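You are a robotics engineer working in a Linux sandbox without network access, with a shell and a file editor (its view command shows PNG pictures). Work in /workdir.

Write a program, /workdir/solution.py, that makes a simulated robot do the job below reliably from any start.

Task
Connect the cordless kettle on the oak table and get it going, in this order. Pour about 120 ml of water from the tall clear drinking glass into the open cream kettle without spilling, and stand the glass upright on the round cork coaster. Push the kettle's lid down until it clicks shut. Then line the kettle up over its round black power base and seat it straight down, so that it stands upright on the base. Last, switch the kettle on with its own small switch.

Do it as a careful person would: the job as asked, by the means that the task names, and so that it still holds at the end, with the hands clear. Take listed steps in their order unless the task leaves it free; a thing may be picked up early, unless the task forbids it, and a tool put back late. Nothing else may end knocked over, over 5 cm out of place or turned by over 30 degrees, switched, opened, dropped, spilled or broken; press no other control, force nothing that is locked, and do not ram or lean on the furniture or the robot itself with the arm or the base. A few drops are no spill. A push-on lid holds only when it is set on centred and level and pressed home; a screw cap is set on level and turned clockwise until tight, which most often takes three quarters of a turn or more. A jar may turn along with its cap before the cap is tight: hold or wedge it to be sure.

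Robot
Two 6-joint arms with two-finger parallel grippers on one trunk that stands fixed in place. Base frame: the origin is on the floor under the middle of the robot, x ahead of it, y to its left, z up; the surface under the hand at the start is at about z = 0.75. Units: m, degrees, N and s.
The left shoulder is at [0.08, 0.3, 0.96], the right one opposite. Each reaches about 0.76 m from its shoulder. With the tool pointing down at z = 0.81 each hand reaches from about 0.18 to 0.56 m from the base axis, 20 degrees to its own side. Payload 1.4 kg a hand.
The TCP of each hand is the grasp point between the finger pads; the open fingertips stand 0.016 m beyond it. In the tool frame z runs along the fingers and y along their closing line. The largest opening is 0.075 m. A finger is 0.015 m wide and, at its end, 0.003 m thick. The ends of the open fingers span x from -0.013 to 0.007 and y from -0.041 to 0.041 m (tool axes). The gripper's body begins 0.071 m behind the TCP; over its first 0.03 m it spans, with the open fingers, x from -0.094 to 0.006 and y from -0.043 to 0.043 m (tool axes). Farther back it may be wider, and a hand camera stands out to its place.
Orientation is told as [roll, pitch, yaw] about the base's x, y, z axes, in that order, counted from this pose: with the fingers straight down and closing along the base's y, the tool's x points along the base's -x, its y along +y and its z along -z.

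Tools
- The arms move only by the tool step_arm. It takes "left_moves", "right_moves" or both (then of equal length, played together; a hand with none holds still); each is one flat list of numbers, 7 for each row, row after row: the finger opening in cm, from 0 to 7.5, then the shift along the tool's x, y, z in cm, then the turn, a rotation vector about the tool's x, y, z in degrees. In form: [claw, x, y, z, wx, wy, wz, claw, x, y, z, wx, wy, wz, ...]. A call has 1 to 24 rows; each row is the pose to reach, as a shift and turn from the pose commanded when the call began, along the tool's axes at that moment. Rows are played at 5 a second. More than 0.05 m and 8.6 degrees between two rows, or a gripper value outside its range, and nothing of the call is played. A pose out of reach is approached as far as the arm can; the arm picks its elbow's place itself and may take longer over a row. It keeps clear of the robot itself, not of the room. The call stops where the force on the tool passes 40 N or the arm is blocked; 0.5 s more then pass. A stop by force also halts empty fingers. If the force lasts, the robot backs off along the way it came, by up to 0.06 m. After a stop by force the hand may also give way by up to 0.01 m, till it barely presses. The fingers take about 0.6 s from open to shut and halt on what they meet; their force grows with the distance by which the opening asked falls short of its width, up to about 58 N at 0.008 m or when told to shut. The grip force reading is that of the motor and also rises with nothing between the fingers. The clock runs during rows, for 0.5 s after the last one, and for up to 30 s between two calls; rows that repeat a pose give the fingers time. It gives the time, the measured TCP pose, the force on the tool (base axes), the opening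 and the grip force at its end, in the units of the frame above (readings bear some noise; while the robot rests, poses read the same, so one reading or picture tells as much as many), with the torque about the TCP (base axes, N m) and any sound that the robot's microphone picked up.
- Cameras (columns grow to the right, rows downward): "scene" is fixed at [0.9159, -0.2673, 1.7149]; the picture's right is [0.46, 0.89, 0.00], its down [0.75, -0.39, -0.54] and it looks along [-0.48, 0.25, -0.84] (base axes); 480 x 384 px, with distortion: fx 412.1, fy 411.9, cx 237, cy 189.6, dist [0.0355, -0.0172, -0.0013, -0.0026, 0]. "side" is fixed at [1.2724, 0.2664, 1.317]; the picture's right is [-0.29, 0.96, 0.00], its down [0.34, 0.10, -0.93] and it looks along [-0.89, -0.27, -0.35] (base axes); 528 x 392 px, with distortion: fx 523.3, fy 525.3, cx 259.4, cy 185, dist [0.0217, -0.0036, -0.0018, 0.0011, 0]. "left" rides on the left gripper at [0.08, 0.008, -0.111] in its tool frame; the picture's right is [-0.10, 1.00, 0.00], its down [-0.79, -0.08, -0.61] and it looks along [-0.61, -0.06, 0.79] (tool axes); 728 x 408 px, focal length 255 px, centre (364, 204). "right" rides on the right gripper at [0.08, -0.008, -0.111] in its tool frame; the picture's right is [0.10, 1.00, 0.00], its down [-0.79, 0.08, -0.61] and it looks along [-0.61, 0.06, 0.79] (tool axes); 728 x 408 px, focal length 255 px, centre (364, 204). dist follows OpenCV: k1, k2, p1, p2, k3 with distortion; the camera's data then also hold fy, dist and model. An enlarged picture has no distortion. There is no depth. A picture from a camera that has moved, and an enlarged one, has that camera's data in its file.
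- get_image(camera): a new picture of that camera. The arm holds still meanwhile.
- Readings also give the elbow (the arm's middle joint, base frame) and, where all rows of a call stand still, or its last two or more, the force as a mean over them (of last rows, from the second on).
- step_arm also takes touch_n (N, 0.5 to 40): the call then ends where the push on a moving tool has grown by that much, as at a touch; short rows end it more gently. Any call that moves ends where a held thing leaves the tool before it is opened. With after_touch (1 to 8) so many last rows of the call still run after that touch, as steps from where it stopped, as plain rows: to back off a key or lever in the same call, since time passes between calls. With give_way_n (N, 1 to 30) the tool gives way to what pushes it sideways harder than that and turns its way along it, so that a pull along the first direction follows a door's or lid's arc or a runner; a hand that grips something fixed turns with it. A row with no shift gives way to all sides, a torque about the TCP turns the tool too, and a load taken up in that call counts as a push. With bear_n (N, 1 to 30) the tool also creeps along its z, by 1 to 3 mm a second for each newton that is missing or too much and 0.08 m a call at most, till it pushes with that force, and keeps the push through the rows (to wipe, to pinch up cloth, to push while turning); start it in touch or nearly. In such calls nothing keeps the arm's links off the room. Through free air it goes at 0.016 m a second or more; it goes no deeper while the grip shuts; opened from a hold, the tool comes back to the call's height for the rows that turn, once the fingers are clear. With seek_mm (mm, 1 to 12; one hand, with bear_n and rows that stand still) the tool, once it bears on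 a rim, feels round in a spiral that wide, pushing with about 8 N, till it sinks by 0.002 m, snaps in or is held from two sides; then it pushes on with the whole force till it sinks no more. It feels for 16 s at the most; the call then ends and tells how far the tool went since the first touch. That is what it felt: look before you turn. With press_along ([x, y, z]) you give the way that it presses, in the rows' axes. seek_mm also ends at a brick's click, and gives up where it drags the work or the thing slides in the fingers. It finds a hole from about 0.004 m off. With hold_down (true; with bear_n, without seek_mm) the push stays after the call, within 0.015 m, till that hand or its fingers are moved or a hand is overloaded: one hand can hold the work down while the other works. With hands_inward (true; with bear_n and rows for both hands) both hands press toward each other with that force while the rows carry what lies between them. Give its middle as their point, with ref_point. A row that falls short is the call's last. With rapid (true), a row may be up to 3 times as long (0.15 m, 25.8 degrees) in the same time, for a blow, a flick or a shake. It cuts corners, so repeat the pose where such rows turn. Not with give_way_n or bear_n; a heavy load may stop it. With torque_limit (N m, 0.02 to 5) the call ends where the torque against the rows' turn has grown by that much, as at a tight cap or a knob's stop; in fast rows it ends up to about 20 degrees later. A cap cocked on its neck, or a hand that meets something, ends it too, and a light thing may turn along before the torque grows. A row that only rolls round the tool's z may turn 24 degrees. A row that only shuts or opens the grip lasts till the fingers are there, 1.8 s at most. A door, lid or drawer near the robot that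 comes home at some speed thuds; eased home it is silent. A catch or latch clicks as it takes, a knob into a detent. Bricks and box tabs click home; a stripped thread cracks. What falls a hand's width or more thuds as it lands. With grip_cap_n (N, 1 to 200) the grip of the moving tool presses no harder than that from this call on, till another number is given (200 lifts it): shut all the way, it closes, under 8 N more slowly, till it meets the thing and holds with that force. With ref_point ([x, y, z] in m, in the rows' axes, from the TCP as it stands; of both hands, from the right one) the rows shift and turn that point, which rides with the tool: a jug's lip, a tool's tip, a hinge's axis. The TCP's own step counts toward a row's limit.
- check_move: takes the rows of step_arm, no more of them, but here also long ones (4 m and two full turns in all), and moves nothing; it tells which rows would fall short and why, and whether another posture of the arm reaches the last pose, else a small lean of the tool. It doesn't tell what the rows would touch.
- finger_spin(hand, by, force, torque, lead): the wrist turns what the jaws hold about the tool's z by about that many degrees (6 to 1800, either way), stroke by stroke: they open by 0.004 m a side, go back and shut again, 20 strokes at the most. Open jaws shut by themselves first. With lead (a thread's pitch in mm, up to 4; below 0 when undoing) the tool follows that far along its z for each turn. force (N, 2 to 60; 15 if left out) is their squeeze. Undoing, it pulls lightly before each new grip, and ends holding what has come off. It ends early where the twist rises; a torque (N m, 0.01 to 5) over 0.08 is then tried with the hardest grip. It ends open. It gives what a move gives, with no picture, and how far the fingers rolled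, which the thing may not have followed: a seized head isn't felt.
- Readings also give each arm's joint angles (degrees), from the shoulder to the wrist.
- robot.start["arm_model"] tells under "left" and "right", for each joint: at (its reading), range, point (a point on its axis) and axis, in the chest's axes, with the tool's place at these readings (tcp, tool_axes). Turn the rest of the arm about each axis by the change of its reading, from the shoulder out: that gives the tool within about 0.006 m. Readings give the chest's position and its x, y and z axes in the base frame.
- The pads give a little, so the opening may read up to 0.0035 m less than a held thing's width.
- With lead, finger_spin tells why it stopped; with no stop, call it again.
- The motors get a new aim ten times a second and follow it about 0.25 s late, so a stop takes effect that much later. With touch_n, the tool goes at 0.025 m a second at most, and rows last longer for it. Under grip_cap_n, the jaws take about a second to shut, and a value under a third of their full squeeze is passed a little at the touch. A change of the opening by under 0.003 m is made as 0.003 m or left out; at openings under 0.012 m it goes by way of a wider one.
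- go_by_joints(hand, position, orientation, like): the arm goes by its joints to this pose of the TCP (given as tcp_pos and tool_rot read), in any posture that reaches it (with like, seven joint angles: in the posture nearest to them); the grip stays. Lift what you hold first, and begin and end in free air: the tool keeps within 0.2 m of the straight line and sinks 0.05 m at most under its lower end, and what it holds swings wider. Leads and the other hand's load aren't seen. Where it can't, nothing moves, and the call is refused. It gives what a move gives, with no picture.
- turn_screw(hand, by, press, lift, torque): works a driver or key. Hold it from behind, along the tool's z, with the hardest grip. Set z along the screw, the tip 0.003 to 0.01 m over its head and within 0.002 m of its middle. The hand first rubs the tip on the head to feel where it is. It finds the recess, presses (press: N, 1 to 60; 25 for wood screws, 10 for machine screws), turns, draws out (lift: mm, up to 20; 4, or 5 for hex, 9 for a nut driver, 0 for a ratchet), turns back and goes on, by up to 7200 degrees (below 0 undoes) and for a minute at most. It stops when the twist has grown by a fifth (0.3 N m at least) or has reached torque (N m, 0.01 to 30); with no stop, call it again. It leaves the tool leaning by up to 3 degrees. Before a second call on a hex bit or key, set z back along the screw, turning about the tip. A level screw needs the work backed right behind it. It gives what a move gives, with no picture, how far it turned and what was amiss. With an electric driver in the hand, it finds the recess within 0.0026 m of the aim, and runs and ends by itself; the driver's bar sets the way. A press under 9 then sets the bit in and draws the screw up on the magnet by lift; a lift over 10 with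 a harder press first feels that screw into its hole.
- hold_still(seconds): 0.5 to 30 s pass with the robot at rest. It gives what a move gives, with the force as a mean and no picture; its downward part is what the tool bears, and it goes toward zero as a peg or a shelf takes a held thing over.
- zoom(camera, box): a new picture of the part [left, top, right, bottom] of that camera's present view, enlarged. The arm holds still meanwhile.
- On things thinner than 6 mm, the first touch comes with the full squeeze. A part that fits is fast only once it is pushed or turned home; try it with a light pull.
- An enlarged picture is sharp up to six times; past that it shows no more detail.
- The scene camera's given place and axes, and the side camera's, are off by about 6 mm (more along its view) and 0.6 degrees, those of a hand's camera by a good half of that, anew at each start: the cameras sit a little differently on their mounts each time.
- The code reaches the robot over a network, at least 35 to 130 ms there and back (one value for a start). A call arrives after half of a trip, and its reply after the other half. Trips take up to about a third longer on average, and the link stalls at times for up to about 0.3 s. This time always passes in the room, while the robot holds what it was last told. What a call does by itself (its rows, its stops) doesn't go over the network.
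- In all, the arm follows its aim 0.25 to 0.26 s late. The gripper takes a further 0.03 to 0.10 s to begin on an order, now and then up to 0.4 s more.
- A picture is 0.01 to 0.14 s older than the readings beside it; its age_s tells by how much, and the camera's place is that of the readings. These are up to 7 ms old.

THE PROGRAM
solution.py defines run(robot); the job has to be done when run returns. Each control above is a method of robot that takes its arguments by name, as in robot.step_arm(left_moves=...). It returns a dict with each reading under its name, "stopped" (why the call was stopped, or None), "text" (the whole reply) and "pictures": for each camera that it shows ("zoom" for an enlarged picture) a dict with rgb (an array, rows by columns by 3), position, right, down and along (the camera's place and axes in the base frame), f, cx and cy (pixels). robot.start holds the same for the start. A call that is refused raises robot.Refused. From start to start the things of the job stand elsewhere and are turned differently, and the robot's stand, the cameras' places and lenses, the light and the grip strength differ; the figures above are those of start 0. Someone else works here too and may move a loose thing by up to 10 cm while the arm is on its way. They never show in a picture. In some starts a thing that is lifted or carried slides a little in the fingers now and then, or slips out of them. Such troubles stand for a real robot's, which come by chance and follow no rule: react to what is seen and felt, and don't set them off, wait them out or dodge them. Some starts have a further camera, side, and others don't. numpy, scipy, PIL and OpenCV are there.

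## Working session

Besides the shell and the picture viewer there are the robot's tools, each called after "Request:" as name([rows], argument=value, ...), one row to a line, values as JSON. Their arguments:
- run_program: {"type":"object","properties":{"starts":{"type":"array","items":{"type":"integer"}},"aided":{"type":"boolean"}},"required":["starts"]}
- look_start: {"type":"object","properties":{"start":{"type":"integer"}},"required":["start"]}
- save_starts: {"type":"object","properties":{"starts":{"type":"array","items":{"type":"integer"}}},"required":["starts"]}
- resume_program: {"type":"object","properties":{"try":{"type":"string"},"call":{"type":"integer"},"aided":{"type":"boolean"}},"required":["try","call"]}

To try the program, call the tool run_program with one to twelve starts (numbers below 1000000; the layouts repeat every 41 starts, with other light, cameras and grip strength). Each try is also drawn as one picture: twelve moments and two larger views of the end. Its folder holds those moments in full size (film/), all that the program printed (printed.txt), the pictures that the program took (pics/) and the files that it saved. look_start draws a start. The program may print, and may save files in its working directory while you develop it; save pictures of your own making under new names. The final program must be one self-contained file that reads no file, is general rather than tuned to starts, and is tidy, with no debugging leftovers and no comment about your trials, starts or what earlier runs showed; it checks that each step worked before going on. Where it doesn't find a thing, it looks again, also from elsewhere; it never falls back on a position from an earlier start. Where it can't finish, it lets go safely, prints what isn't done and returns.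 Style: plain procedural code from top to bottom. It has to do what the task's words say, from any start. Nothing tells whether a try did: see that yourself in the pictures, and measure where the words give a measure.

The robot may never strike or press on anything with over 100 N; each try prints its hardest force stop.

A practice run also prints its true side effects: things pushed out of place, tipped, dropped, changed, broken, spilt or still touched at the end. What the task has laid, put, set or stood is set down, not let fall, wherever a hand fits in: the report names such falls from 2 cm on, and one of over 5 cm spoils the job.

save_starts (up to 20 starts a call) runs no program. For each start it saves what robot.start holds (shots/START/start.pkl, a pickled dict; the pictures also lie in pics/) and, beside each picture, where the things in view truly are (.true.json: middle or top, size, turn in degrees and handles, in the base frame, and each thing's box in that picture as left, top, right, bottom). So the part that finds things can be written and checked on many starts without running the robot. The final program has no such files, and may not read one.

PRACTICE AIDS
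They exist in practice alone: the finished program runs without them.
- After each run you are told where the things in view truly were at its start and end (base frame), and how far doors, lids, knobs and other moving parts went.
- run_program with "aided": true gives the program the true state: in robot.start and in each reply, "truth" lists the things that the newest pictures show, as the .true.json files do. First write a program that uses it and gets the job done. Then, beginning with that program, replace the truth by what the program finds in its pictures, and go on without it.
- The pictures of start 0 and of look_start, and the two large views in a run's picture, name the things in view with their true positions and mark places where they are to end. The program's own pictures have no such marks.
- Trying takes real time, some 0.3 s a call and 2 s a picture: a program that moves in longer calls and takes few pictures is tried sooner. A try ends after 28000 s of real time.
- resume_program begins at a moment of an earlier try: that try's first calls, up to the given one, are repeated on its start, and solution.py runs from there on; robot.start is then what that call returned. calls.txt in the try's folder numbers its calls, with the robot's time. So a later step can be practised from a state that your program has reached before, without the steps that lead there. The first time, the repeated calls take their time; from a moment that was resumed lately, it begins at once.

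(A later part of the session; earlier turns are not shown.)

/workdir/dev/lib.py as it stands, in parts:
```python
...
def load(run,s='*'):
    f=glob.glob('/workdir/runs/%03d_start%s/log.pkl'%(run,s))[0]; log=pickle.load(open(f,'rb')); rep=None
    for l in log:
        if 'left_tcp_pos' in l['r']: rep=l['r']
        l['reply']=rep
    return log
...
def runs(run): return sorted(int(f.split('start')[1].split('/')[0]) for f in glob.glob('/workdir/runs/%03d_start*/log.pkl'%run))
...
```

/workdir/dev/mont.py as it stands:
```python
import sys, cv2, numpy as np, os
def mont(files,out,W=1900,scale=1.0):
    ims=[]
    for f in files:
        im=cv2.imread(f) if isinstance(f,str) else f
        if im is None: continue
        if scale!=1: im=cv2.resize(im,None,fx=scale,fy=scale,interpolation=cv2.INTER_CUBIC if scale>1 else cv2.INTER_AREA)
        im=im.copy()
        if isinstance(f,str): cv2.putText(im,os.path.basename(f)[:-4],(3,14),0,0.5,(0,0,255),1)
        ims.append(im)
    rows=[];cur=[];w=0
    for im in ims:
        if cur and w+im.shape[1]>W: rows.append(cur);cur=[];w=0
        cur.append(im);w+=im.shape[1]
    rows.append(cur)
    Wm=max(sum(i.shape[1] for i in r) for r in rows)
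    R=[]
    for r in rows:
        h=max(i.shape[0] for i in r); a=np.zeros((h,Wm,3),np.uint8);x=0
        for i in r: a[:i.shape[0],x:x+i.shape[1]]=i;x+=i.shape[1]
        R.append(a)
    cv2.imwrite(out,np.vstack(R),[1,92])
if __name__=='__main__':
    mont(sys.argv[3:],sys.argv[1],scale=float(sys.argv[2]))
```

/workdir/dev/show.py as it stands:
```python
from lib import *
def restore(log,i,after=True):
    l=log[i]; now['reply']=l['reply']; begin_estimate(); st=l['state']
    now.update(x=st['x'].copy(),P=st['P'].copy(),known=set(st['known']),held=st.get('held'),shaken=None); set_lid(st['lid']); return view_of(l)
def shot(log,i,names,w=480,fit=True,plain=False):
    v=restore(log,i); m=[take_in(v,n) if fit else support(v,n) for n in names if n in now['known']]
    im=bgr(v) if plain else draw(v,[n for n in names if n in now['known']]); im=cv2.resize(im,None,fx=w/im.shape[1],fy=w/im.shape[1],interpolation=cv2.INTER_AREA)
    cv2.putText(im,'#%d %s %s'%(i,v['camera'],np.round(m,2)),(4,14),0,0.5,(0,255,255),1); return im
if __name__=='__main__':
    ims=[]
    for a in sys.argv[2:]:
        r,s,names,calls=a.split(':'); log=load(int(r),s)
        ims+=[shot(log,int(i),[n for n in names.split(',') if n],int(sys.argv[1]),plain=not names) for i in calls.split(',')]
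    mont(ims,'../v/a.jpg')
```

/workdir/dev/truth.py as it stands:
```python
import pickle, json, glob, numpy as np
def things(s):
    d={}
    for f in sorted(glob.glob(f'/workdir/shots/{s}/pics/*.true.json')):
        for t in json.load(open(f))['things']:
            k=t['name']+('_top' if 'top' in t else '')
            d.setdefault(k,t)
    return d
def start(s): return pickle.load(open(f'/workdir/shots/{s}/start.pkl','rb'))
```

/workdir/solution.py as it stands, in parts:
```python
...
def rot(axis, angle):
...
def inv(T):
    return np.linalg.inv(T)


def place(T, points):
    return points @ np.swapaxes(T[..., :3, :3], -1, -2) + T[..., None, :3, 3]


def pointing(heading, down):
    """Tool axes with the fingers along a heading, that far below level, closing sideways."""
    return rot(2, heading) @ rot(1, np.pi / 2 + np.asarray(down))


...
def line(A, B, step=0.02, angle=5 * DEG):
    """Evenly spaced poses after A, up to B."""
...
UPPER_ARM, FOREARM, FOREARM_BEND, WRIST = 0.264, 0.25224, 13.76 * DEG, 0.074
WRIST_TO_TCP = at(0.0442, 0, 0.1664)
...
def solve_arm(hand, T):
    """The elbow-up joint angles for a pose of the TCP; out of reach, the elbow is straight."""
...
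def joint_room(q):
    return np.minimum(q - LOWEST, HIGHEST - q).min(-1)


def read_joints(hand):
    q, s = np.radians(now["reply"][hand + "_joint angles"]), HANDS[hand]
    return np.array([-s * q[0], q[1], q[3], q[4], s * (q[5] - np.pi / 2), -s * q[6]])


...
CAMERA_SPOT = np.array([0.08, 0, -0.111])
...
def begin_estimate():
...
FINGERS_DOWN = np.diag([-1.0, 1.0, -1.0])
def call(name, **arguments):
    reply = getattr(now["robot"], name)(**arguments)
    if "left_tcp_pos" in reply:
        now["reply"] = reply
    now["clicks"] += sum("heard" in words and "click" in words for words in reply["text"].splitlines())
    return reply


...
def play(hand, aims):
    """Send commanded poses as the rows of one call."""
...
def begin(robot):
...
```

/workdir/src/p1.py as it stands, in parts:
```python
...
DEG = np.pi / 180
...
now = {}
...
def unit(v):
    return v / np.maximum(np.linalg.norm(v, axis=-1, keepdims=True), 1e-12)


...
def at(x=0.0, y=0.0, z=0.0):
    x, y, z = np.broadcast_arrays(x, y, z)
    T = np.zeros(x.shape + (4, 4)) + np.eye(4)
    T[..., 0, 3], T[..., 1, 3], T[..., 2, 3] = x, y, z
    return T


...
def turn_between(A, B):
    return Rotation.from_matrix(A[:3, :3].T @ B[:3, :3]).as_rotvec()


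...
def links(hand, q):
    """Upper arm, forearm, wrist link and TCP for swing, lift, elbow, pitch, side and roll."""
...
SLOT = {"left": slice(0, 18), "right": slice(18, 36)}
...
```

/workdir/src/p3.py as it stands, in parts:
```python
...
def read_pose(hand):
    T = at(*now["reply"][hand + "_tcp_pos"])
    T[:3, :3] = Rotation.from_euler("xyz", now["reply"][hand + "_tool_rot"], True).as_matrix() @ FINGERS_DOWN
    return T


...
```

```bash
cd /workdir/dev && cat > blk.py <<'EOF'
from lib import *
rows=[]
for run in map(int,sys.argv[1:]):
  for s in runs(run):
    log=load(run,s)
    for i,l in enumerate(log):
        if l['name']!='step_arm': continue
        (k,v),=[(k,v) for k,v in l['kw'].items() if 'moves' in k]; h=k.split('_')[0]; R=np.reshape(v,(-1,7))
        P=at(*(R[:,1:4]/100).T); P[:,:3,:3]=Rotation.from_rotvec(R[:,4:]*DEG).as_matrix(); A0=l['aim'][h]; A=np.concatenate([[A0],A0@P])
        now['reply']=log[i-1]['reply']; M0=read_pose(h); now['reply']=l['reply']; M1=read_pose(h)
        e0=(A0-M0)[:3,3]; e1=(A[-1]-M1)[:3,3]; r0=M0[:3,:3]@turn_between(M0,A0)/DEG; r1=M1[:3,:3]@turn_between(M1,A[-1])/DEG
        d=(A[-1]-A[-2])[:3,3]; D=(A[-1]-A0)[:3,3]
        blocked='blocked' in (l['r']['stopped'] or '')
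        rows.append((blocked,run,s,i,h[0],len(R),np.linalg.norm(e0)*1000,np.linalg.norm(e1)*1000,np.linalg.norm(e1-e0)*1000,np.linalg.norm(r0),np.linalg.norm(r1),np.linalg.norm(r1-r0),e1@unit(d)*1000,(e1-e0)@unit(d)*1000,np.linalg.norm(d)*1000,(e1*1000).round(),(e0*1000).round(),(d*1000).round(),(D*1000).round()))
def show(r): print(r[:6],'e0 %.0f e1 %.0f de %.0f | r0 %.1f r1 %.1f dr %.1f | along %.0f %.0f step %.0f'%r[6:15],*r[15:])
for r in rows:
    if r[0]: show(r)
for key in (7,8,10,11,12):
    print('top',key)
    for r in sorted([r for r in rows if not r[0]],key=lambda r:-r[key])[:3]: show(r)
EOF
python blk.py 17 18; grep -l "blocked" ../runs/*/printed.txt ../runs/*/calls.txt | head -20
```

```text
(True, 18, 0, 44, 'r', 15) e0 31 e1 93 de 63 | r0 4.7 r1 16.2 dr 12.2 | along 80 52 step 2 [25.  6. 90.] [ 4.  5. 31.] [-1. -0.  2.] [-2. 16. 85.]
top 7
(False, 18, 1, 362, 'r', 1) e0 130 e1 131 de 1 | r0 8.1 r1 8.2 dr 0.2 | along 0 0 step 0 [89. 96. -2.] [89. 95. -2.] [ 0.  0. -0.] [ 0.  0. -0.]
(False, 18, 1, 361, 'r', 10) e0 87 e1 130 de 46 | r0 4.9 r1 8.1 dr 3.9 | along 128 44 step 5 [89. 95. -2.] [ 53.  68. -12.] [3. 4. 1.] [-4.  5. -4.]
(False, 18, 1, 274, 'r', 1) e0 130 e1 130 de 0 | r0 7.7 r1 7.6 dr 0.2 | along -0 -0 step 0 [89. 94. -2.] [89. 94. -2.] [-0.  0.  0.] [-0.  0.  0.]
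top 8
(False, 18, 1, 363, 'r', 6) e0 131 e1 9 de 123 | r0 8.2 r1 1.8 dr 6.5 | along -3 91 step 12 [3. 8. 2.] [89. 96. -2.] [-9. -4.  7.] [-89. -96.   2.]
(False, 18, 1, 275, 'r', 6) e0 130 e1 8 de 123 | r0 7.6 r1 1.9 dr 6.0 | along -2 91 step 12 [2. 8. 3.] [89. 94. -2.] [-8. -4.  7.] [-89. -94.   2.]
(False, 18, 1, 451, 'r', 6) e0 127 e1 10 de 119 | r0 7.6 r1 1.6 dr 6.2 | along -2 85 step 12 [2. 9. 2.] [90. 88. -2.] [-8. -3.  8.] [-90. -89.   2.]
top 10
(False, 18, 8, 162, 'l', 11) e0 22 e1 96 de 98 | r0 3.3 r1 47.7 dr 46.9 | along 95 97 step 4 [-60.  73.  18.] [ 6.  2. 21.] [-2.  3.  0.] [-85. 113.  29.]
(False, 18, 6, 115, 'l', 12) e0 14 e1 83 de 82 | r0 2.0 r1 15.6 dr 14.1 | along 70 75 step 4 [ 26. -29.  73.] [  3. -13.  -4.] [-0.  0.  4.] [ 19. -15. 104.]
(False, 18, 5, 161, 'l', 4) e0 70 e1 74 de 5 | r0 13.6 r1 14.4 dr 1.1 | along 64 4 step 9 [25. 19. 67.] [26. 16. 63.] [-1.  0.  9.] [ 3. 13. -3.]
top 11
(False, 18, 8, 162, 'l', 11) e0 22 e1 96 de 98 | r0 3.3 r1 47.7 dr 46.9 | along 95 97 step 4 [-60.  73.  18.] [ 6.  2. 21.] [-2.  3.  0.] [-85. 113.  29.]
(False, 18, 4, 140, 'l', 24) e0 61 e1 61 de 50 | r0 11.0 r1 13.1 dr 17.9 | along 50 -2 step 12 [28. 18. 51.] [  5. -26.  55.] [-1.  1. 12.] [ 20. 213.  30.]
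(False, 18, 5, 156, 'l', 21) e0 76 e1 70 de 46 | r0 14.1 r1 13.6 dr 16.4 | along 62 0 step 11 [26. 16. 63.] [ 17. -29.  68.] [-1.  1. 11.] [ 90. 158.  33.]
top 12
(False, 18, 1, 361, 'r', 10) e0 87 e1 130 de 46 | r0 4.9 r1 8.1 dr 3.9 | along 128 44 step 5 [89. 95. -2.] [ 53.  68. -12.] [3. 4. 1.] [-4.  5. -4.]
(False, 18, 1, 273, 'r', 10) e0 87 e1 130 de 46 | r0 4.7 r1 7.7 dr 3.6 | along 127 44 step 5 [89. 94. -2.] [ 53.  68. -12.] [3. 4. 1.] [-3.  5. -4.]
(False, 18, 1, 185, 'r', 10) e0 89 e1 128 de 42 | r0 6.2 r1 8.6 dr 3.3 | along 126 40 step 5 [86. 95.  1.] [53. 72. -8.] [3. 4. 1.] [-3.  5. -4.]
../runs/005_start0/printed.txt
../runs/007_start0/printed.txt
../runs/008_start0/printed.txt
../runs/009_start0/printed.txt
../runs/018_start0/printed.txt
```

```bash
cd /workdir/dev && python show.py 426 18:6::57,71,73,74 18:7::86 18:9::89 18:4::76 18:5::89 18:8::73 2>&1 | tail -3
```

```text
(no output)
```

View /workdir/v/a.jpg

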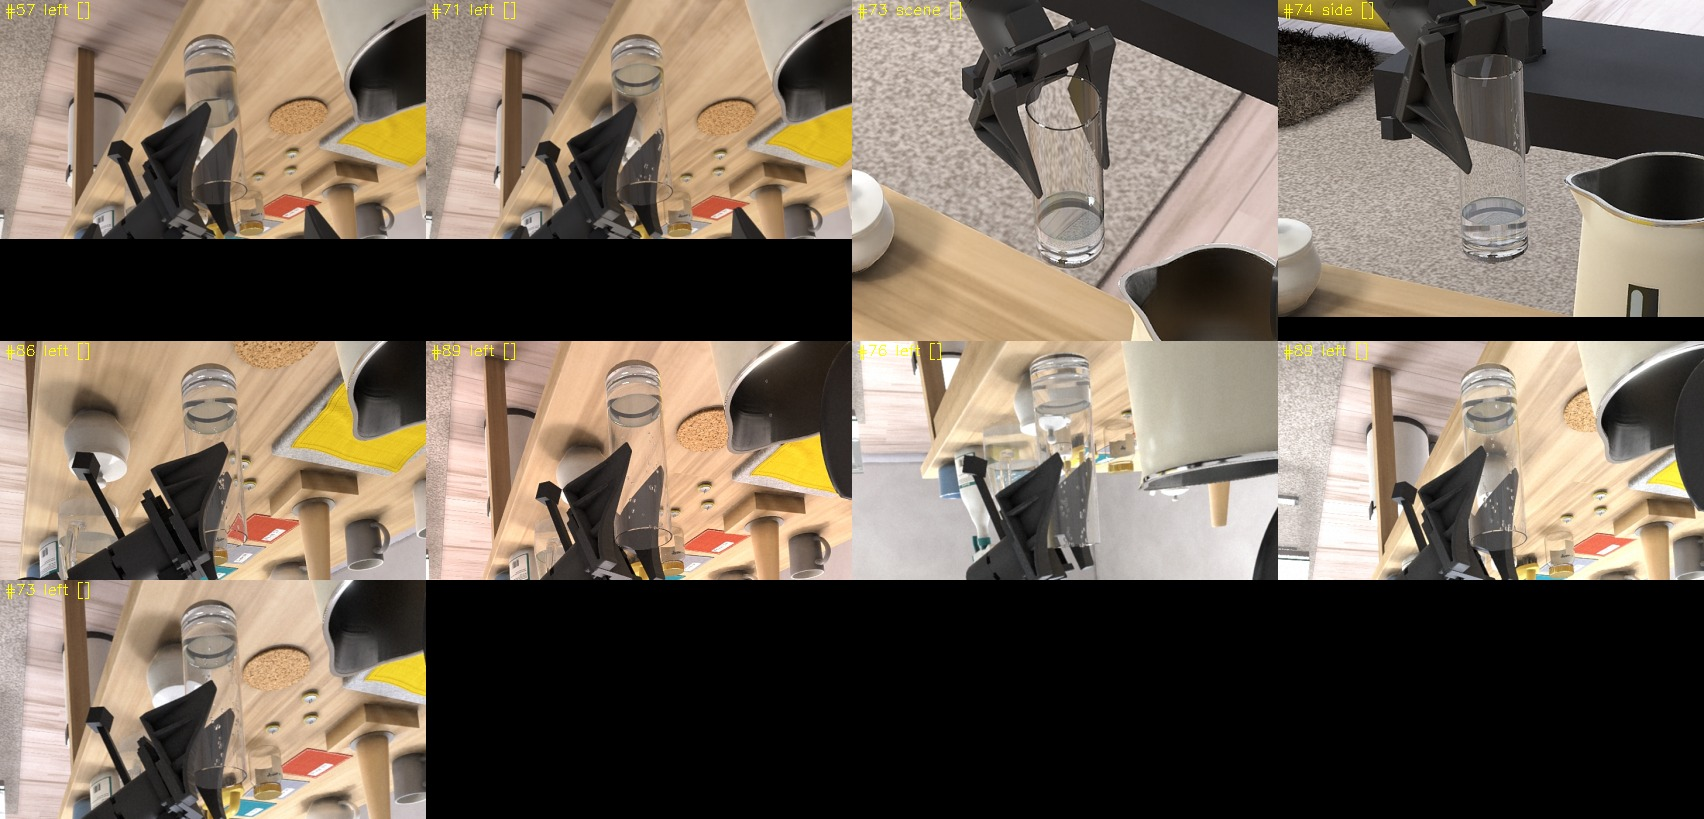

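```bash
cd /workdir/dev && cat >> blk.py <<'EOF'
print('right, lag>38')
for r in rows:
    if r[4]=='r' and r[7]>38 and r[2]!=1 and r[5]>11: show(r)
EOF
python blk.py 17 18 | sed -n '/right, lag/,$p' | cut -c1-190 | head -30; for r in 005 007 008 009; do ls ../runs/${r}_start0 | tr '\n' ' '; grep -B2 -A1 -m2 blocked ../runs/${r}_start0/printed.txt | cut -c1-260; done
```

```text
right, lag>38
(False, 17, 2, 53, 'r', 15) e0 26 e1 42 de 17 | r0 5.2 r1 7.1 dr 4.1 | along 34 14 step 2 [11.  3. 40.] [ 7.  7. 24.] [-1. -0.  2.] [-11.  34.  54.]
(True, 18, 0, 44, 'r', 15) e0 31 e1 93 de 63 | r0 4.7 r1 16.2 dr 12.2 | along 80 52 step 2 [25.  6. 90.] [ 4.  5. 31.] [-1. -0.  2.] [-2. 16. 85.]
(False, 18, 5, 79, 'r', 15) e0 28 e1 42 de 16 | r0 5.7 r1 7.2 dr 4.2 | along 34 13 step 2 [11.  2. 41.] [ 8.  9. 26.] [-1. -0.  2.] [-8. 14. 70.]
(False, 18, 6, 61, 'r', 15) e0 26 e1 47 de 23 | r0 5.2 r1 7.9 dr 5.0 | along 37 16 step 2 [11.  3. 45.] [ 4.  9. 24.] [-1.  0.  2.] [-11.  16.  81.]
(False, 18, 6, 62, 'r', 12) e0 47 e1 43 de 5 | r0 7.9 r1 7.4 dr 0.8 | along 12 1 step 0 [ 8.  2. 42.] [11.  3. 45.] [-0.  0.  0.] [-8.  1.  3.]
(False, 18, 7, 76, 'r', 15) e0 28 e1 43 de 17 | r0 5.3 r1 7.0 dr 4.1 | along 33 12 step 2 [10.  2. 41.] [ 5.  9. 26.] [-1. -0.  1.] [-7. 22. 63.]
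(False, 18, 8, 63, 'r', 15) e0 28 e1 39 de 13 | r0 5.8 r1 6.9 dr 3.9 | along 30 10 step 2 [12.  4. 37.] [ 9.  8. 25.] [-1. -0.  1.] [-9. 18. 64.]
calls.txt film film.png log.pkl pics printed.txt solution.py 18 60 t 19.7 pos [ 0.6285 -0.0984  1.0073] dp [ -0.8  -1.8 -65.5] q [ 16.9  30.  106.9 -41.5  22.3 -61.2] dq [-0.2  2.9  0.9  6.6 -0.1  1.9] F [7.1, 1.8, -5.3] M [0.11, 0.29, -0.05] w 0.0597 58.0 []
      tall glass {'centre': [0.657, -0.111, 0.966], 'yaw': -133.0, 'tilt': 57, 'foot_top_z': [0.89, 1.042]}
21 70 t 22.0 pos [ 0.6217 -0.0926  1.0066] dp [0. 0. 0.] q [ 18.4  30.1 109.9 -46.1  20.5 -68.6] dq [ 0.   0.   0.  -0.1 -0.   0. ] F [-0.7, -0.5, -0.1] M [0.07, 0.14, 0.06] w 0.0597 58.1 ['stops so far: 1', 'stopped in row 5 (right hand): the arm was blocked;
      tall glass {'centre': [0.653, -0.106, 0.972], 'yaw': -131.0, 'tilt': 66, 'foot_top_z': [0.906, 1.039]}
24 75 t 24.6 pos [ 0.6178 -0.0923  1.007 ] dp [0. 0. 0.] q [ 19.   29.9 111.5 -47.9  19.2 -73.4] dq [ 0.  0. -0.  0. -0.  0.] F [-1.4, -0.7, -1.2] M [-0.01, 0.32, 0.03] w 0.0597 58.1 ['stops so far: 2', 'stopped in row 7 (right hand): the arm was blocked; the 
      tall glass {'centre': [0.65, -0.105, 0.975], 'yaw': -131.0, 'tilt': 71, 'foot_top_z': [0.915, 1.035]}
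calls.txt film film.png log.pkl pics printed.txt solution.py  back rows 3 dt 1.2 dp [-13.4  -1.7 -45.2] dq [ 0.1  1.2  1.6  5.3  0.  -0.6] [-5.8, -0.6, -2.1] None
      tall glass {'centre': [0.634, -0.199, 0.869], 'yaw': -179.0, 'tilt': 0, 'foot_top_z': [0.781, 0.957]}
 level rows 13 dt 3.7 dp [-11.4  -0.7 -72.4] dq [ 0.2  1.8  1.3 11.1 -0.1 -0.2] [1.9, 0.7, -1.1] stopped in row 13 (right hand): the arm was blocked; the commanded pose is now the measured one
      tall glass {'centre': [0.632, -0.198, 0.847], 'yaw': -179.0, 'tilt': 7, 'foot_top_z': [0.755, 0.938]}
--
abut30 [-28.   9. 143. -32.  -2.   1.]
   grip     K [0.495 0.056 0.75 ] ypr [149.2  -0.1  -0.1] foot 0.75 tcp in K [ 88.  -0. 117.] down 30.7 dp 6 dq [ 0.5  0.1  0.6  0.1 -0.5 -0.2] w 0.0185 
   lift     K [0.482 0.062 0.754] ypr [149.9  -3.2   0.1] foot 0.75 tcp in K [ 88.  -2. 117.] down 30.8 dp 0 dq [-0.1  0.   0.1 -0.2  0.1 -0. ] w 0.0185 stopped in row 10 (left hand): the arm was blocked; the commanded pose is now the measured one
   off      K [0.482 0.062 0.75 ] ypr [149.3  -0.1  -0.1] foot 0.75 tcp in K [134.   2. 170.] down 32.4 dp 7 dq [ 0.   0.3 -0.3 -1.6 -0.2  0.1] w 0.0455 
calls.txt film film.png log.pkl pics printed.txt solution.py   out   rows 5 dt 1.6 dp [ -9.6   1.1 -42.6] dq [ 0.2  0.8  1.9  5.3 -0.1  0.4] [-7.1, -1.3, -8.9] None
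0.5 -10 [  4. -12. 139. -46.  -4.  -1.]
  to    rows 3 dt 1.7 dp [ -7.9   0.3 -78.2] dq [ 0.1  1.7  1.7 12.3 -0.1  0.3] [0.3, 0.3, -2.2] stopped in row 3 (right hand): the arm was blocked; the commanded pose is now the measured one
      resync dp [ -2.1   0.8 -52.6] [ 0.1  1.7  1.6  6.4 -0.   0.3] [0.7, -0.2, -6.8] None
  up    rows 5 dt 1.6 dp [ -2.8   0.3 -53.3] dq [0.  1.7 2.1 5.4 0.1 0.3] [0.9, 0.9, -8.0] None
   stand rows 8 dt 2.2 dp [ -2.7   0.3 -53.1] dq [0.  1.7 2.1 5.4 0.1 0.3] [0.4, 0.6, -6.6] None
  down  rows 5 dt 2.1 dp [ -9.7   0.2 -78. ] dq [ 0.   1.2  1.9 12.8  0.1  0.3] [0.3, 0.7, -1.0] stopped in row 5 (right hand): the arm was blocked; the commanded pose is now the measured one
      resync dp [ -3.1   0.7 -49.3] [0.  1.2 1.8 6.1 0.1 0.2] [-1.5, 0.5, -6.3] None
calls.txt film film.png log.pkl pics printed.txt solution.py {} rows 8 dt 2.7 dp [ -5.8   1.7 -85.1] dq [ 0.   2.1  1.8 12.2  0.4  0.6] [0.4, -0.7, -1.4] stopped in row 8 (right hand): the arm was blocked; the commanded pose is now the measured one
     ['stops so far: 1', 'stopped in row 8 (right hand): the arm was blocked; the commanded pose is now the measured one']
{'rapid': True} rows 8 dt 2.7 dp [ -7.2   1.  -86. ] dq [ 0.   1.9  2.  12.5  0.2  0.5] [0.3, 1.6, -2.3] stopped in row 8 (right hand): the arm was blocked; the commanded pose is now the measured one
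```

```bash
cd /workdir/runs && grep -v "stops so far" 009_start0/printed.txt | cut -c1-150 | sed 's/(right hand): the arm was blocked.*/BLOCKED/' | head -50; sed -n '/^def run/,$p' 009_start0/solution.py | head -60
```

```text
{} rows 8 dt 2.7 dp [ -5.8   1.7 -85.1] dq [ 0.   2.1  1.8 12.2  0.4  0.6] [0.4, -0.7, -1.4] stopped in row 8 BLOCKED
{'rapid': True} rows 8 dt 2.7 dp [ -7.2   1.  -86. ] dq [ 0.   1.9  2.  12.5  0.2  0.5] [0.3, 1.6, -2.3] stopped in row 8 (right hand): the arm was bl
{'touch_n': 40} rows 8 dt 4.3 dp [ -7.5   0.7 -84.1] dq [ 0.   1.6  2.  12.7  0.2  0.3] [0.3, 0.2, -2.0] stopped in row 8 (right hand): the arm was bl
{'torque_limit': 5} rows 8 dt 2.7 dp [ -6.2   0.4 -85.4] dq [-0.1  2.   1.7 12.3  0.2  0.3] [0.9, 0.5, -1.2] stopped in row 8 (right hand): the arm wa
{'give_way_n': 30} rows 8 dt 2.7 dp [ -6.    0.4 -85.1] dq [ 0.   2.1  1.8 12.2  0.1  0.2] [1.0, 0.6, -1.4] stopped in row 8 (right hand): the arm was
{'bear_n': 1} rows 8 dt 2.8 dp [ -3.9   0.3 -83.3] dq [-0.1  2.3  1.  12.8  0.2  0.2] [0.5, -0.3, -1.4] stopped in row 8 (right hand): the arm was blo
{'grip_cap_n': 200} rows 8 dt 2.7 dp [ -6.6   0.5 -84.1] dq [ 0.   1.8  1.8 12.5  0.2  0. ] [-0.2, -0.4, -1.5] stopped in row 8 (right hand): the arm 
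stand rows 1 dt 1.3 dp [ -7.4   0.3 -95.2] dq [ 0.   2.6  2.5 11.9  0.2  0. ] [1.3, 0.5, -1.4] stopped in row 1 BLOCKED
stand rows 1 dt 1.3 dp [  -7.6    0.  -104.1] dq [ 0.   3.3  2.8 12.   0.2  0. ] [1.2, 1.3, -1.3] stopped in row 1 BLOCKED
stand rows 2 dt 1.5 dp [  -7.1    0.3 -108.8] dq [ 0.   3.8  3.  11.6  0.2  0. ] [0.4, 0.0, -1.6] stopped in row 2 BLOCKED
stand rows 3 dt 1.7 dp [  -6.6    0.2 -108.6] dq [-0.1  4.   2.8 11.5  0.2  0. ] [0.7, -0.8, 0.2] stopped in row 3 BLOCKED
wiggle rows 5 dt 2.1 dp [  -7.9    0.  -106.9] dq [-0.2  3.5  3.1 11.8  0.7  0.4] [0.4, 0.4, -1.8] stopped in row 5 BLOCKED
wiggle rows 6 dt 2.2 dp [  -6.9   -0.1 -103.7] dq [-0.1  3.5  2.8 11.8  0.4  0.3] [1.3, 0.4, -2.2] stopped in row 6 BLOCKED
abut50 [-30.  36.  84.  20.  -9.  11.]
   in       K [ 0.571 -0.039  0.75 ] ypr [136.   0.   0.] foot 0.75 tcp in K [ 83.  -1. 136.] down 50.5 dp 5 dq [ 0.4 -0.3  0.7  0.2 -0.5  0.4] w 0.04
   press    K [ 0.571 -0.04   0.75 ] ypr [136.6  -0.   -0.1] foot 0.75 tcp in K [ 79.  -1. 134.] down 52.5 dp 16 dq [ 0.5 -1.2  1.5  2.4 -0.7  0.2] w 
   grip     K [ 0.571 -0.04   0.75 ] ypr [136.2  -0.4   0. ] foot 0.75 tcp in K [ 80.   0. 134.] down 52.1 dp 15 dq [ 0.5 -1.2  1.5  2.4 -0.8  0.2] w 
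      F [6.6, -6.2, -3.4] [0.02, 0.28, -0.03]
   drag     K [0.508 0.041 0.753] ypr [148.4   2.5   0.1] foot 0.747 tcp in K [ 80.  -3. 133.] down 51.3 dp 19 dq [-0.4  2.3  0.4 -0.5 -1.4 -0.1] w 0.
      F [-3.9, 2.7, -15.0] [0.28, 0.43, 0.0]
   lift     K [0.497 0.058 0.778] ypr [149.9  -0.2  -0.5] foot 0.776 tcp in K [ 78.  -3. 135.] down 50.9 dp 107 dq [-0.   5.   4.2 10.  -0.  -0.4] w 0
      F [0.2, 0.9, -14.4] [0.33, 0.47, -0.01]
   stand    K [0.497 0.058 0.778] ypr [149.7  -0.3  -0.6] foot 0.777 tcp in K [ 78.  -3. 135.] down 50.6 dp 106 dq [-0.   5.   4.2  9.9 -0.  -0.4] w 0
      F [8.4, -5.6, -11.0] [0.32, 0.38, 0.16]
   side     K [0.504 0.088 0.783] ypr [150.2   0.3  -1.2] foot 0.782 tcp in K [ 78.  -3. 136.] down 50.6 dp 98 dq [-0.1  5.1  3.2 10.   1.1 -0.5] w 0.
      F [-6.3, 1.5, -12.4] [0.35, 0.45, 0.11]
   out      K [0.533 0.089 0.792] ypr [150.6   1.2  -1.1] foot 0.788 tcp in K [ 78.  -3. 136.] down 50.5 dp 96 dq [ 0.1  3.4  4.2  9.9  1.1 -0.3] w 0.
      F [8.5, -3.1, -8.9] [0.38, 0.6, 0.01]
   in       K [0.505 0.09  0.785] ypr [149.7   0.   -0.8] foot 0.784 tcp in K [ 78.  -1. 136.] down 50.5 dp 96 dq [ 0.3  5.2  2.5 10.8  0.4  0.1] w 0.
      F [-5.4, 3.3, -13.8] [0.36, 0.44, 0.01]
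   up       K [0.501 0.058 0.811] ypr [149.6   0.7  -0.9] foot 0.807 tcp in K [ 78.  -3. 135.] down 50.6 dp 100 dq [ 0.2  4.   4.5  9.6 -0.1  0.2] w 0
      F [0.6, -0.9, -5.7] [0.09, 0.02, -0.03]
   down     K [0.46  0.08  0.758] ypr [149.8  -6.2  -0.6] foot 0.749 tcp in K [ 81.  -2. 133.] down 52.6 dp 0 dq [-0.  -0.   0.1 -0.1  0.  -0. ] w 0.0
   off      K [0.475 0.076 0.75 ] ypr [143.7  -0.1  -0.3] foot 0.75 tcp in K [ 92.  11. 228.] down 49.7 dp 31 dq [ 0.1 -2.1  1.5 -8.4  0.6  0.1] w 0.0
abut58 [-26.  12. 115.  21.  -5.   9.]
   in       K [0.475 0.076 0.75 ] ypr [143.7  -0.1  -0.3] foot 0.75 tcp in K [ 78.  -1. 145.] down 57.5 dp 6 dq [ 0.1 -1.   0.   0.6 -0.2  0.3] w 0.04
   press    K [0.482 0.07  0.75 ] ypr [143.4  -0.   -0.1] foot 0.75 tcp in K [ 83.  -1. 145.] down 59.7 dp 15 dq [ 0.6 -1.8  0.2  3.4 -0.3  0.7] w 0.0
   grip     K [0.483 0.07  0.75 ] ypr [143.4  -0.   -0.1] foot 0.75 tcp in K [ 85.  -0. 145.] down 59.8 dp 15 dq [ 0.6 -1.9  0.2  3.6 -0.1  0.5] w 0.0
      F [-8.3, 5.3, 2.3] [-0.2, -0.17, -0.14]
   drag     K [0.496 0.06  0.75 ] ypr [149.    0.   -0.3] foot 0.75 tcp in K [ 84.  -1. 145.] down 58.9 dp 22 dq [ 0.1 -1.4  1.4  3.9 -0.4  0.6] w 0.0
      F [-2.3, 1.5, -12.6] [0.27, 0.35, 0.01]
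   lift     K [0.48  0.068 0.766] ypr [149.   -9.1   0.4] foot 0.753 tcp in K [ 77.  -3. 145.] down 48.6 dp 86 dq [ 0.3  4.1  4.   7.6 -0.2  0.2] w 0.
      F [-0.3, 1.2, -13.5] [0.23, 0.35, 0.01]
   stand    K [0.48  0.068 0.766] ypr [149.6  -9.1   0.4] foot 0.753 tcp in K [ 77.  -3. 145.] down 48.6 dp 86 dq [ 0.3  4.1  3.9  7.6 -0.2  0.2] w 0.
      F [-1.4, -0.7, -11.8] [0.26, 0.31, 0.09]
   side     K [0.485 0.097 0.77 ] ypr [150.1  -9.    0.1] foot 0.758 tcp in K [ 78.  -3. 145.] down 48.6 dp 79 dq [ 0.1  4.5  2.6  8.3  0.8 -0.3] w 0.
      F [-11.1, 4.1, -14.0] [0.31, 0.26, 0.08]
   out      K [0.513 0.096 0.777] ypr [149.9  -8.1  -0. ] foot 0.767 tcp in K [ 78.  -4. 145.] down 48.6 dp 78 dq [-0.1  2.9  3.8  7.9  1.  -0.4] w 0.
      F [6.1, -2.8, -8.1] [0.34, 0.5, 0.0]
   in       K [0.483 0.099 0.769] ypr [149.4  -9.4  -0.2] foot 0.756 tcp in K [ 78.  -2. 146.] down 48.5 dp 80 dq [0.1 4.5 2.4 8.9 0.5 0.4] w 0.0211 
def run(robot):
  begin(robot); kfull()
  try:
    for h in SIDE: go_line(h,shifted(S['cmd'][h],[0,0,0.1]))
    h='right'; g=S['truth']['tall glass']['centre']
    G=at(z=0.115)@tool4(0,15); G0=at(g[0],g[1],0.75)@rot(2,np.radians(10))
    go_joint(h,tocmd(h,G0@at(-0.08,0,0.1)@G)); path(h,[G0@at(-0.07)@G]); path(h,[G0@G],step=0.02); claw(h,0)
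    go_line(h,shifted(S['cmd'][h],[0,0,0.22]))
    def fix(r,T):
        if r['stopped']:
            r=resync(h,T); return True
    T=tool([0.62,-0.28,1.12],0,-12); A=shifted(T,[0,0,0.03]); go_line(h,tool([0.62,-0.28,1.12],0,15)); resync(h,T)
    for o in (dict(),dict(rapid=True),dict(touch_n=40),dict(torque_limit=5),dict(give_way_n=30),dict(bear_n=1),dict(grip_cap_n=200)):
        try:
            r=probe(h,str(o),[A]+line(A,T,0.015)+[T]*4,**o); print('    ',extra(r)); resync(h,T)
        except robot.Refused as e: print(o,e)
    for n in (1,1,2,3):
        r=probe(h,'stand',[T]*n); fix(r,T)
    for n in (1,2):
        r=probe(h,'wiggle',[T]*4+[shifted(T,[0,0.02,0])]*n); resync(h,T)
    go_line(h,tool([0.5,-0.3,1.1],0,25))
    h='left'; K=kpose()
    def L(a,d=0): return pose((K@lidT(np.radians(a))@[-0.02,0,0.204+d,1])[:3],(K@tool4(180,40))[:3,:3])@at(z=-0.014)
    go_joint(h,tocmd(h,L(82,0.05)),claw=6); path(h,[L(82,-0.015)],step=0.015)
    K2=at(0.5,0.06,0.75)@rot(2,np.radians(150))
    def tip(x,z,down): return at(x,0,z)@tool4(180,down)@at(z=-0.016)
    for name,g in [('abut50',tip(0.068,0.125,50)),('abut58',tip(0.068,0.125,58)),('abut65',tip(0.066,0.135,65))]:
        K=kpose(); T=K@g; OFFS[h]=np.zeros(6); print(name,np.degrees(ik(h,T)).round(0))
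        go_joint(h,tocmd(h,at(z=0.04)@T@at(z=-0.08)),claw=4.5); path(h,[T@at(z=-0.04)]); path(h,[T],step=0.015,); ks(h,'in'); play(h,[S['cmd'][h]],claw=2.8); path(h,[K@at(-0.015)@g],step=0.005); ks(h,'press'); claw(h,0); ks(h,'grip')
        def carry(Ks,Ws,**o):
            P=[]
            for A,W in zip(Ks,Ws): OFFS[h]=-sag(h,A@g,(A@[0.01,0,0.09,1])[:3],W); P+=line(P[-1] if P else S['cmd'][h],withoff(h,A@g),0.03,6)
            r=play(h,P,**o); print('      F',r[h+'_force'],r[h+'_wrist_torque']); return r
        U=at(z=0.04)@K2; W=10.5
        for label,Ks,Ws in [('drag',line(K,K2,0.015,3),[2]*24),('lift',[at(z=z)@K2 for z in np.linspace(0,0.04,10)],np.minimum(np.linspace(2,16,10),W)),('stand',[U]*6,[W]*6),('side',[at(0,y,0)@U for y in (0.01,0.02,0.03)],[W]*3),
                ('out',[at(x,0.03,0)@U for x in (0.01,0.02,0.03)],[W]*3),('in',[at(x,0.03,0)@U for x in (0.02,0.01,0)],[W]*3),('up',[at(z=0.025)@U],[W]),('down',[U],[W]),('stand',[U]*6,[W]*6),
                ('land',[at(z=z)@K2 for z in (0.02,0.01,0,0,0,0,0,0)],[W,W,W,8,6,4,2,0])]:
            r=carry(Ks,Ws); ks(h,label)
            if r['stopped']: break
        claw(h,4.5); go_line(h,S['cmd'][h]@at(z=-0.07),step=0.02); ks(h,'off')
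        if r['stopped']: resync(h,shifted(S['cmd'][h],[0,0,0.02]))
        if S['truth']['kettle']['tilt']>3: break
  finally: finish()
```

```bash
cd /workdir && cat > dev/x_block.py <<'EOF'

def run(robot):
    now.update(robot=robot, reply=robot.start, clicks=0, aim={}, opening={'right':0.0}, trim={'right':np.zeros(6)})
    h='right'
    def sync(T):
        turns = Rotation.from_matrix(T[:3, :3] @ FINGERS_DOWN).as_euler("xyz", True)
        call("go_by_joints", hand=h, position=T[:3, 3].tolist(), orientation=turns.tolist(), like=list(now["reply"][h + "_joint angles"])); now['aim'][h]=T
    def go(P):
        try: play(h,P)
        except RuntimeError: return 'XX'
        e=(P[-1]-read_pose(h))[:3,3]; return '%.0f/%.0f/%.0fN'%(1000*np.linalg.norm(e),np.linalg.norm(turn_between(P[-1],read_pose(h)))/DEG,now['reply'][h+'_force'][2])
    sync(at(0.6,-0.2,1.1)@pointing(40*DEG,25*DEG))
    for x,d in ((0.55,20),(0.6,15),(0.63,0),(0.68,-10)):
        T=at(x,-0.28,1.14)@pointing(0,d*DEG); out=[]
        Z=lambda *zs:[at(z=z/1000)@T for z in zs]
        for name,P in (('up2',Z(2,4,6,8,10)),('still',Z(0,0)),('side',[at(y=y)@T for y in (0.01,0.02,0.03)]),('down',Z(-10,-20,-30)),('downup',Z(-15,-30,-45,-35)),('rot',[T@rot(2,a*DEG) for a in (4,8,12,16)]),('upstill',Z(10,20,20,20,20,20)),('pitch',[T@rot(1,-a*DEG) for a in (1,2,3,4)])):
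            sync(at(z=-0.03)@T); a=go(Z(-20,-10,0))
            out.append('%s %s>%s'%(name,a,go(P) if a!='XX' else ''))
        print(x,d,' | '.join(out))
EOF
cat src/p[1-9].py dev/x_block.py > solution.py
```

```text
(no output)
```

Request:
resume_program(try="018_start0", call=43)

```text
start 0: the program ran to its end; ended at 168 s after 88 calls; force stops 0; side effects: glass is still touched; glass does not stay where it was left; picture: runs/019_start0/film.png
truly, at the start (base frame, m): tall glass middle [0.517, -0.22, 0.838], turned -179.0 degrees; kettle middle [0.548, -0.017, 0.848], turned 136.0 degrees; coaster middle [0.619, -0.216, 0.753], turned 92.0 degrees; kettle lid middle [0.532, -0.002, 1.006], turned to 81.8 degrees (shut 0.0, open 82.0); kettle base top [0.431, 0.361, 0.767], turned -53.0 degrees; kettle switch middle [0.598, 0.069, 0.772], turned to 0.0 degrees (shut 0.0, open 14.0); sugar bowl lid middle [0.43, -0.36, 0.826], turned 90.0 degrees; sugar bowl middle [0.43, -0.36, 0.782], turned 90.0 degrees; kettle base middle [0.431, 0.361, 0.761], turned -53.0 degrees; kettle base cord middle [0.451, 0.4, 0.79]; kettle plug middle [0.42, 0.508, 0.89], turned 0.0 degrees; water jug middle [0.45, -0.6, 0.855], turned 120.0 degrees; upholstery button middle [0.675, -0.39, 0.758], turned 90.0 degrees; iron plug middle [0.67, 0.508, 0.89], turned 0.0 degrees; lid middle [0.71, -0.6, 0.839], turned 90.0 degrees; dial middle [0.6, -0.68, 0.798], turned to 0.0 degrees (shut 0.0, open 355.0)
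truly, at the end (base frame, m): tall glass middle [0.684, -0.277, 0.982], turned 179.0 degrees; kettle middle [0.548, -0.017, 0.848], turned 136.0 degrees; coaster middle [0.619, -0.216, 0.753], turned 92.0 degrees; kettle lid middle [0.532, -0.002, 1.006], turned to 81.8 degrees (shut 0.0, open 82.0); kettle base top [0.431, 0.361, 0.767], turned -53.0 degrees; kettle switch middle [0.598, 0.069, 0.772], turned to 0.0 degrees (shut 0.0, open 14.0); spare sofa leg middle [0.85, -0.44, 0.879], turned 94.0 degrees; upholstery button middle [0.675, -0.39, 0.758], turned 90.0 degrees; armrest cover middle [0.82, -0.166, 0.765], its own corners [[0.944, -0.323, 0.765], [0.943, -0.029, 0.765], [0.716, -0.019, 0.769], [0.716, -0.311, 0.766]], 100% lying open; pressing board middle [0.822, -0.17, 0.757], turned 90.0 degrees; upholstery button middle [0.72, -0.45, 0.758], turned 90.0 degrees; sugar bowl lid middle [0.43, -0.36, 0.826], turned 90.0 degrees; spare corner block middle [0.85, -0.44, 0.769], turned 94.0 degrees; upholstery button middle [0.67, -0.5, 0.758], turned 90.0 degrees; sugar bowl middle [0.43, -0.36, 0.782], turned 90.0 degrees; lid middle [0.71, -0.6, 0.839], turned 90.0 degrees
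truly, parts that move: kettle lid turns from 0 (shut) to 82 (open) degrees: 81.8 at the start, 81.8 to 81.8 on the way, 81.8 at the end; kettle switch turns from 0 (shut) to 14 (open) degrees: 0 at the start, 0 to 0 on the way, 0 at the end; dial turns from 0 (shut) to 355 (open) degrees: 0 at the start, 0 to 0 on the way, 0 at the end; iron heat dial turns from 0 (shut) to 270 (open) degrees: 0 at the start, 0 to 0 on the way, 0 at the end
0.55 20 up2 37/7/-7N>37/7/-9N | still 38/7/-7N>38/7/-6N | side 38/7/-7N>34/6/-6N | down 40/7/-8N>40/8/-2N | downup 40/7/-7N>48/8/-8N | rot 39/7/-7N>38/7/-1N | upstill 41/7/-7N>34/6/-8N | pitch 40/7/-7N>43/8/-1N
0.6 15 up2 39/7/-8N>41/7/-7N | still 42/7/-9N>41/7/-7N | side 41/7/-8N>39/7/-8N | down 43/7/-8N>39/7/-2N | downup 44/7/-7N>52/8/-8N | rot 44/7/-8N>41/7/-4N | upstill 43/7/-8N>38/7/-7N | pitch 44/7/-8N>52/9/-3N
0.63 0 up2 57/9/-7N>61/9/-7N | still 58/9/-8N>58/9/-6N | side 58/9/-7N>54/9/-6N | down 58/9/-7N>XX | downup 65/10/-7N>52/9/-6N | rot 65/10/-8N>XX | upstill XX> | pitch 63/10/-9N>XX
0.68 -10 up2 XX> | still XX> | side XX> | down XX> | downup XX> | rot XX> | upstill XX> | pitch XX>
```

```bash
cd /workdir/dev && cat > lagm.py <<'EOF'
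from lib import *
for run in map(int,sys.argv[1:]):
  for s in runs(run):
    log=load(run,s); out=[]
    for i,l in enumerate(log[:-1]):
        if l['name']!='step_arm' or 'right_moves' not in l['kw'] or l['kw']['right_moves'][-7]!=0: continue
        h='right'; R=np.reshape(l['kw']['right_moves'],(-1,7)); P=at(*(R[:,1:4]/100).T); P[:,:3,:3]=Rotation.from_rotvec(R[:,4:]*DEG).as_matrix(); A=l['aim'][h]@P[-1]
        now['reply']=l['reply']; M=read_pose(h); W=links(h,l['wanted'][h]-l['state']['x'][SLOT[h]][:6])[3]
        m=np.linalg.norm((A-W)[:3,3])*1000; e=np.linalg.norm((A-M)[:3,3])*1000
        if e>33: out.append('%d:%.0f/%.0f'%(i,m,e))
    print(run,s,' '.join(out))
EOF
python lagm.py 17 18 | grep -v "^18 1 "
```

```text
17 2 44:126/38 53:33/42 54:22/36 64:25/36 65:22/36
17 4 101:44/52 102:32/40
18 0 36:42/48 44:56/93
18 4 56:44/51
18 5 69:33/37 79:40/42 80:29/36 82:29/35
18 6 53:39/44 61:45/47 62:33/43 64:33/39
18 7 69:39/37 76:40/43 77:29/34
18 8 53:43/48 63:38/39
18 9 
```

```bash
cd /workdir/dev && grep -h "out of reach" ../runs/01[78]_*/trace.txt | sed 's/.*out of reach//; s/[0-9.]\+ m and.*//; s/row [0-9]*//g' | sort | uniq -c; grep -h -A1 "grasp left kettle grip \[ *-" ../runs/018_*/trace.txt | grep carry | cut -c1-130; python - <<'EOF'
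from lib import *
log=load(18,1)
for i in (89,90,91,93,95,97):
    l=log[i]; now['reply']=l['reply']; begin_estimate(); q=read_joints('right'); L=links('right',q)
    print(i,l['name'],q/DEG,(l['wanted']['right']/DEG).round(),'elbow',L[1][:3,3],'wrist',L[2][:3,3],'hub',(L[2]@at(z=WRIST))[:3,3],'cam',place(L[3],CAMERA_SPOT[None])[0],'tcp',L[3][:3,3], [t[50:] for t in l['r']['text'].split('\n') if 'out of reach' in t])
EOF
grep -n "check_move" ../runs/*/solution.py | head -3
```

```text
      1 , approached as far as the arm can:  (: joint 4 at its end (1 is at the shoulder); short by 
     11 , approached as far as the arm can:  (: joint 6 at its end (1 is at the shoulder); short by 
     14 , approached as far as the arm can:  (: the arm would meet the robot's body; short by 
#35 48s carry W 0.0 lag 49mm est [ 0.462 -0.054  0.763] y74 t11.5 | true err [-12.   8.] foot 0.733 y71 t13.0 age 0
#39 52s carry W 0.0 lag 14mm est [0.44  0.032 0.753] y79 t0.6 | true err [-5.  0.] foot 0.750 y77 t0.0 age 0
#36 57s carry W 0.0 lag 20mm est [0.463 0.01  0.754] y77 t3.7 | true err [-11.  -1.] foot 0.743 y74 t6.0 age 0
#34 47s carry W 0.0 lag 13mm est [0.48  0.048 0.751] y72 t0.8 | true err [-0.  6.] foot 0.750 y68 t0.0 age 0
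#36 50s carry W 0.0 lag 12mm est [0.448 0.023 0.751] y75 t0.3 | true err [ 0. -2.] foot 0.750 y74 t0.0 age 0
89 step_arm [ -1.1 -29.2 102.1  75.9   8.3 -19.7] [ -1. -29. 103.  78.  10. -19.] elbow [-0.049 -0.298  1.19 ] wrist [ 0.168 -0.302  1.32 ] hub [ 0.206 -0.303  1.257] cam [ 0.137 -0.335  1.144] tcp [ 0.257 -0.295  1.092] []
90 step_arm [-53.3 -24.4 144.1  63.1  54.9 -98.8] [-53. -24. 145.  64.  58. -97.] elbow [ 0.007 -0.229  1.2  ] wrist [ 0.152 -0.423  1.131] hub [ 0.15  -0.42   1.057] cam [ 0.137 -0.445  0.924] tcp [ 0.239 -0.354  0.926] []
91 step_arm [-53.2 -16.9 154.8  43.6  54.9 -97.4] [-53. -16. 155.  46.  58. -97.] elbow [ 0.026 -0.255  1.213] wrist [ 0.151 -0.422  1.071] hub [ 0.15  -0.42   0.997] cam [ 0.137 -0.445  0.864] tcp [ 0.24  -0.356  0.865] []
93 step_arm [-50.1 -18.6 156.5  37.2  54.7 -91.6] [-38. -23. 161.  24.  56. -68.] elbow [ 0.019 -0.251  1.21 ] wrist [ 0.153 -0.411  1.069] hub [ 0.157 -0.416  0.995] cam [ 0.146 -0.444  0.862] tcp [ 0.249 -0.355  0.863] ["arm can: row 3 (row 3: the arm would meet the robot's body; short by 0.017 m and 1.0 degrees)"]
95 step_arm [-49.8 -20.1 158.   36.6  53.2 -92.9] [-24. -23. 163.   4.  50. -47.] elbow [ 0.014 -0.246  1.208] wrist [ 0.149 -0.405  1.066] hub [ 0.154 -0.411  0.993] cam [ 0.143 -0.445  0.861] tcp [ 0.245 -0.354  0.859] ["arm can: row 3 (row 3: the arm would meet the robot's body; short by 0.006 m and 0.0 degrees)"]
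97 step_arm [ -57.2  -15.5  157.4   43.7   51.9 -106.8] [-24. -23. 163.   4.  50. -46.] elbow [ 0.033 -0.258  1.214] wrist [ 0.14  -0.424  1.059] hub [ 0.136 -0.418  0.985] cam [ 0.124 -0.454  0.854] tcp [ 0.224 -0.361  0.848] ["arm can: row 4 (row 4: the arm would meet the robot's body; short by 0.012 m and 1.0 degrees)"]
../runs/003_start0/solution.py:19:    do('check_move',right_moves=[7.5,-30,0,0,0,0,0, 7.5,-40,0,0,0,0,0])
```

```bash
cd /workdir && cat > dev/x_body.py <<'EOF'

import pickle, time, re
def run(robot):
    begin(robot); h='right'; A=now['aim'][h]; rng=np.random.default_rng(1); data=[]; t0=time.time()
    row=lambda T: np.r_[7.5,100*(inv(A)@T)[:3,3],turn_between(A,T)/DEG]
    while len(data)<900 and time.time()-t0<900:
        x,y,z,hd,dn=rng.uniform((0.12,-0.5,0.8,-1.6,0.1),(0.45,0.15,1.15,1.7,1.3))
        T=at(x,y,z)@pointing(hd,dn); q=solve_arm(h,T)
        if joint_room(q)<2*DEG: continue
        hub=(T@inv(WRIST_TO_TCP))[:3,3]
        if min(np.hypot(hub[0]-0.06,hub[1]+0.3),np.hypot(x-0.06,y+0.3),np.hypot(hub[0],hub[1]),np.hypot(x,y))>0.21: continue
        S=at(0.13)@T; P=line(S,T,0.01)
        if joint_room(solve_arm(h,np.concatenate([[S],P]))).min()<1*DEG: continue
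        try: r=robot.check_move(right_moves=np.r_[row(S),row(T)].tolist())
        except robot.Refused as e: print(e); continue
        data.append((S,T,r['text']))
        if len(data)<4: print(r['text'][:400])
    pickle.dump(data,open('body.pkl','wb')); print(len(data),time.time()-t0)
EOF
cat src/p[1-9].py dev/x_body.py > solution.py
```

```text
(no output)
```

Request:
run_program(starts=[0], aided=true)

```text
start 0: the program ran to its end; ended at 85 s after 908 calls; force stops 0; side effects: none; picture: runs/020_start0/film.png
truly, at the start (base frame, m): tall glass middle [0.517, -0.22, 0.838], turned -179.0 degrees; kettle middle [0.548, -0.017, 0.848], turned 136.0 degrees; coaster middle [0.619, -0.216, 0.753], turned 92.0 degrees; kettle lid middle [0.532, -0.002, 1.006], turned to 81.8 degrees (shut 0.0, open 82.0); kettle base top [0.431, 0.361, 0.767], turned -53.0 degrees; kettle switch middle [0.598, 0.069, 0.772], turned to 0.0 degrees (shut 0.0, open 14.0); sugar bowl lid middle [0.43, -0.36, 0.826], turned 90.0 degrees; sugar bowl middle [0.43, -0.36, 0.782], turned 90.0 degrees; kettle base middle [0.431, 0.361, 0.761], turned -53.0 degrees; kettle base cord middle [0.451, 0.4, 0.79]; kettle plug middle [0.42, 0.508, 0.89], turned 0.0 degrees; water jug middle [0.45, -0.6, 0.855], turned 120.0 degrees; upholstery button middle [0.675, -0.39, 0.758], turned 90.0 degrees; iron plug middle [0.67, 0.508, 0.89], turned 0.0 degrees; lid middle [0.71, -0.6, 0.839], turned 90.0 degrees; dial middle [0.6, -0.68, 0.798], turned to 0.0 degrees (shut 0.0, open 355.0)
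truly, at the end (base frame, m): tall glass middle [0.517, -0.22, 0.838], turned -179.0 degrees; kettle middle [0.548, -0.017, 0.848], turned 136.0 degrees; coaster middle [0.619, -0.216, 0.753], turned 92.0 degrees; kettle lid middle [0.532, -0.002, 1.006], turned to 81.8 degrees (shut 0.0, open 82.0); kettle base top [0.431, 0.361, 0.767], turned -53.0 degrees; kettle switch middle [0.598, 0.069, 0.772], turned to 0.0 degrees (shut 0.0, open 14.0); sugar bowl lid middle [0.43, -0.36, 0.826], turned 90.0 degrees; kettle plug middle [0.42, 0.508, 0.89], turned 0.0 degrees; sugar bowl middle [0.43, -0.36, 0.782], turned 90.0 degrees; kettle base cord middle [0.451, 0.4, 0.79]; kettle base middle [0.431, 0.361, 0.761], turned -53.0 degrees; water jug middle [0.45, -0.6, 0.855], turned 120.0 degrees
truly, parts that move: kettle lid turns from 0 (shut) to 82 (open) degrees: 81.8 at the start, 81.8 to 81.8 on the way, 81.8 at the end; kettle switch turns from 0 (shut) to 14 (open) degrees: 0 at the start, 0 to 0 on the way, 0 at the end; dial turns from 0 (shut) to 355 (open) degrees: 0 at the start, 0 to 0 on the way, 0 at the end
right hand would fall short: row 2 (row 2: the arm would meet the robot's body; short by 0.037 m and 0.0 degrees; no clear posture reaches the last pose from here; it does with the tool turned by [-4.0, 10.0, -11.0] degrees about the base axes)
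every row is in reach
every row is in reach
900 157.34593105316162
```

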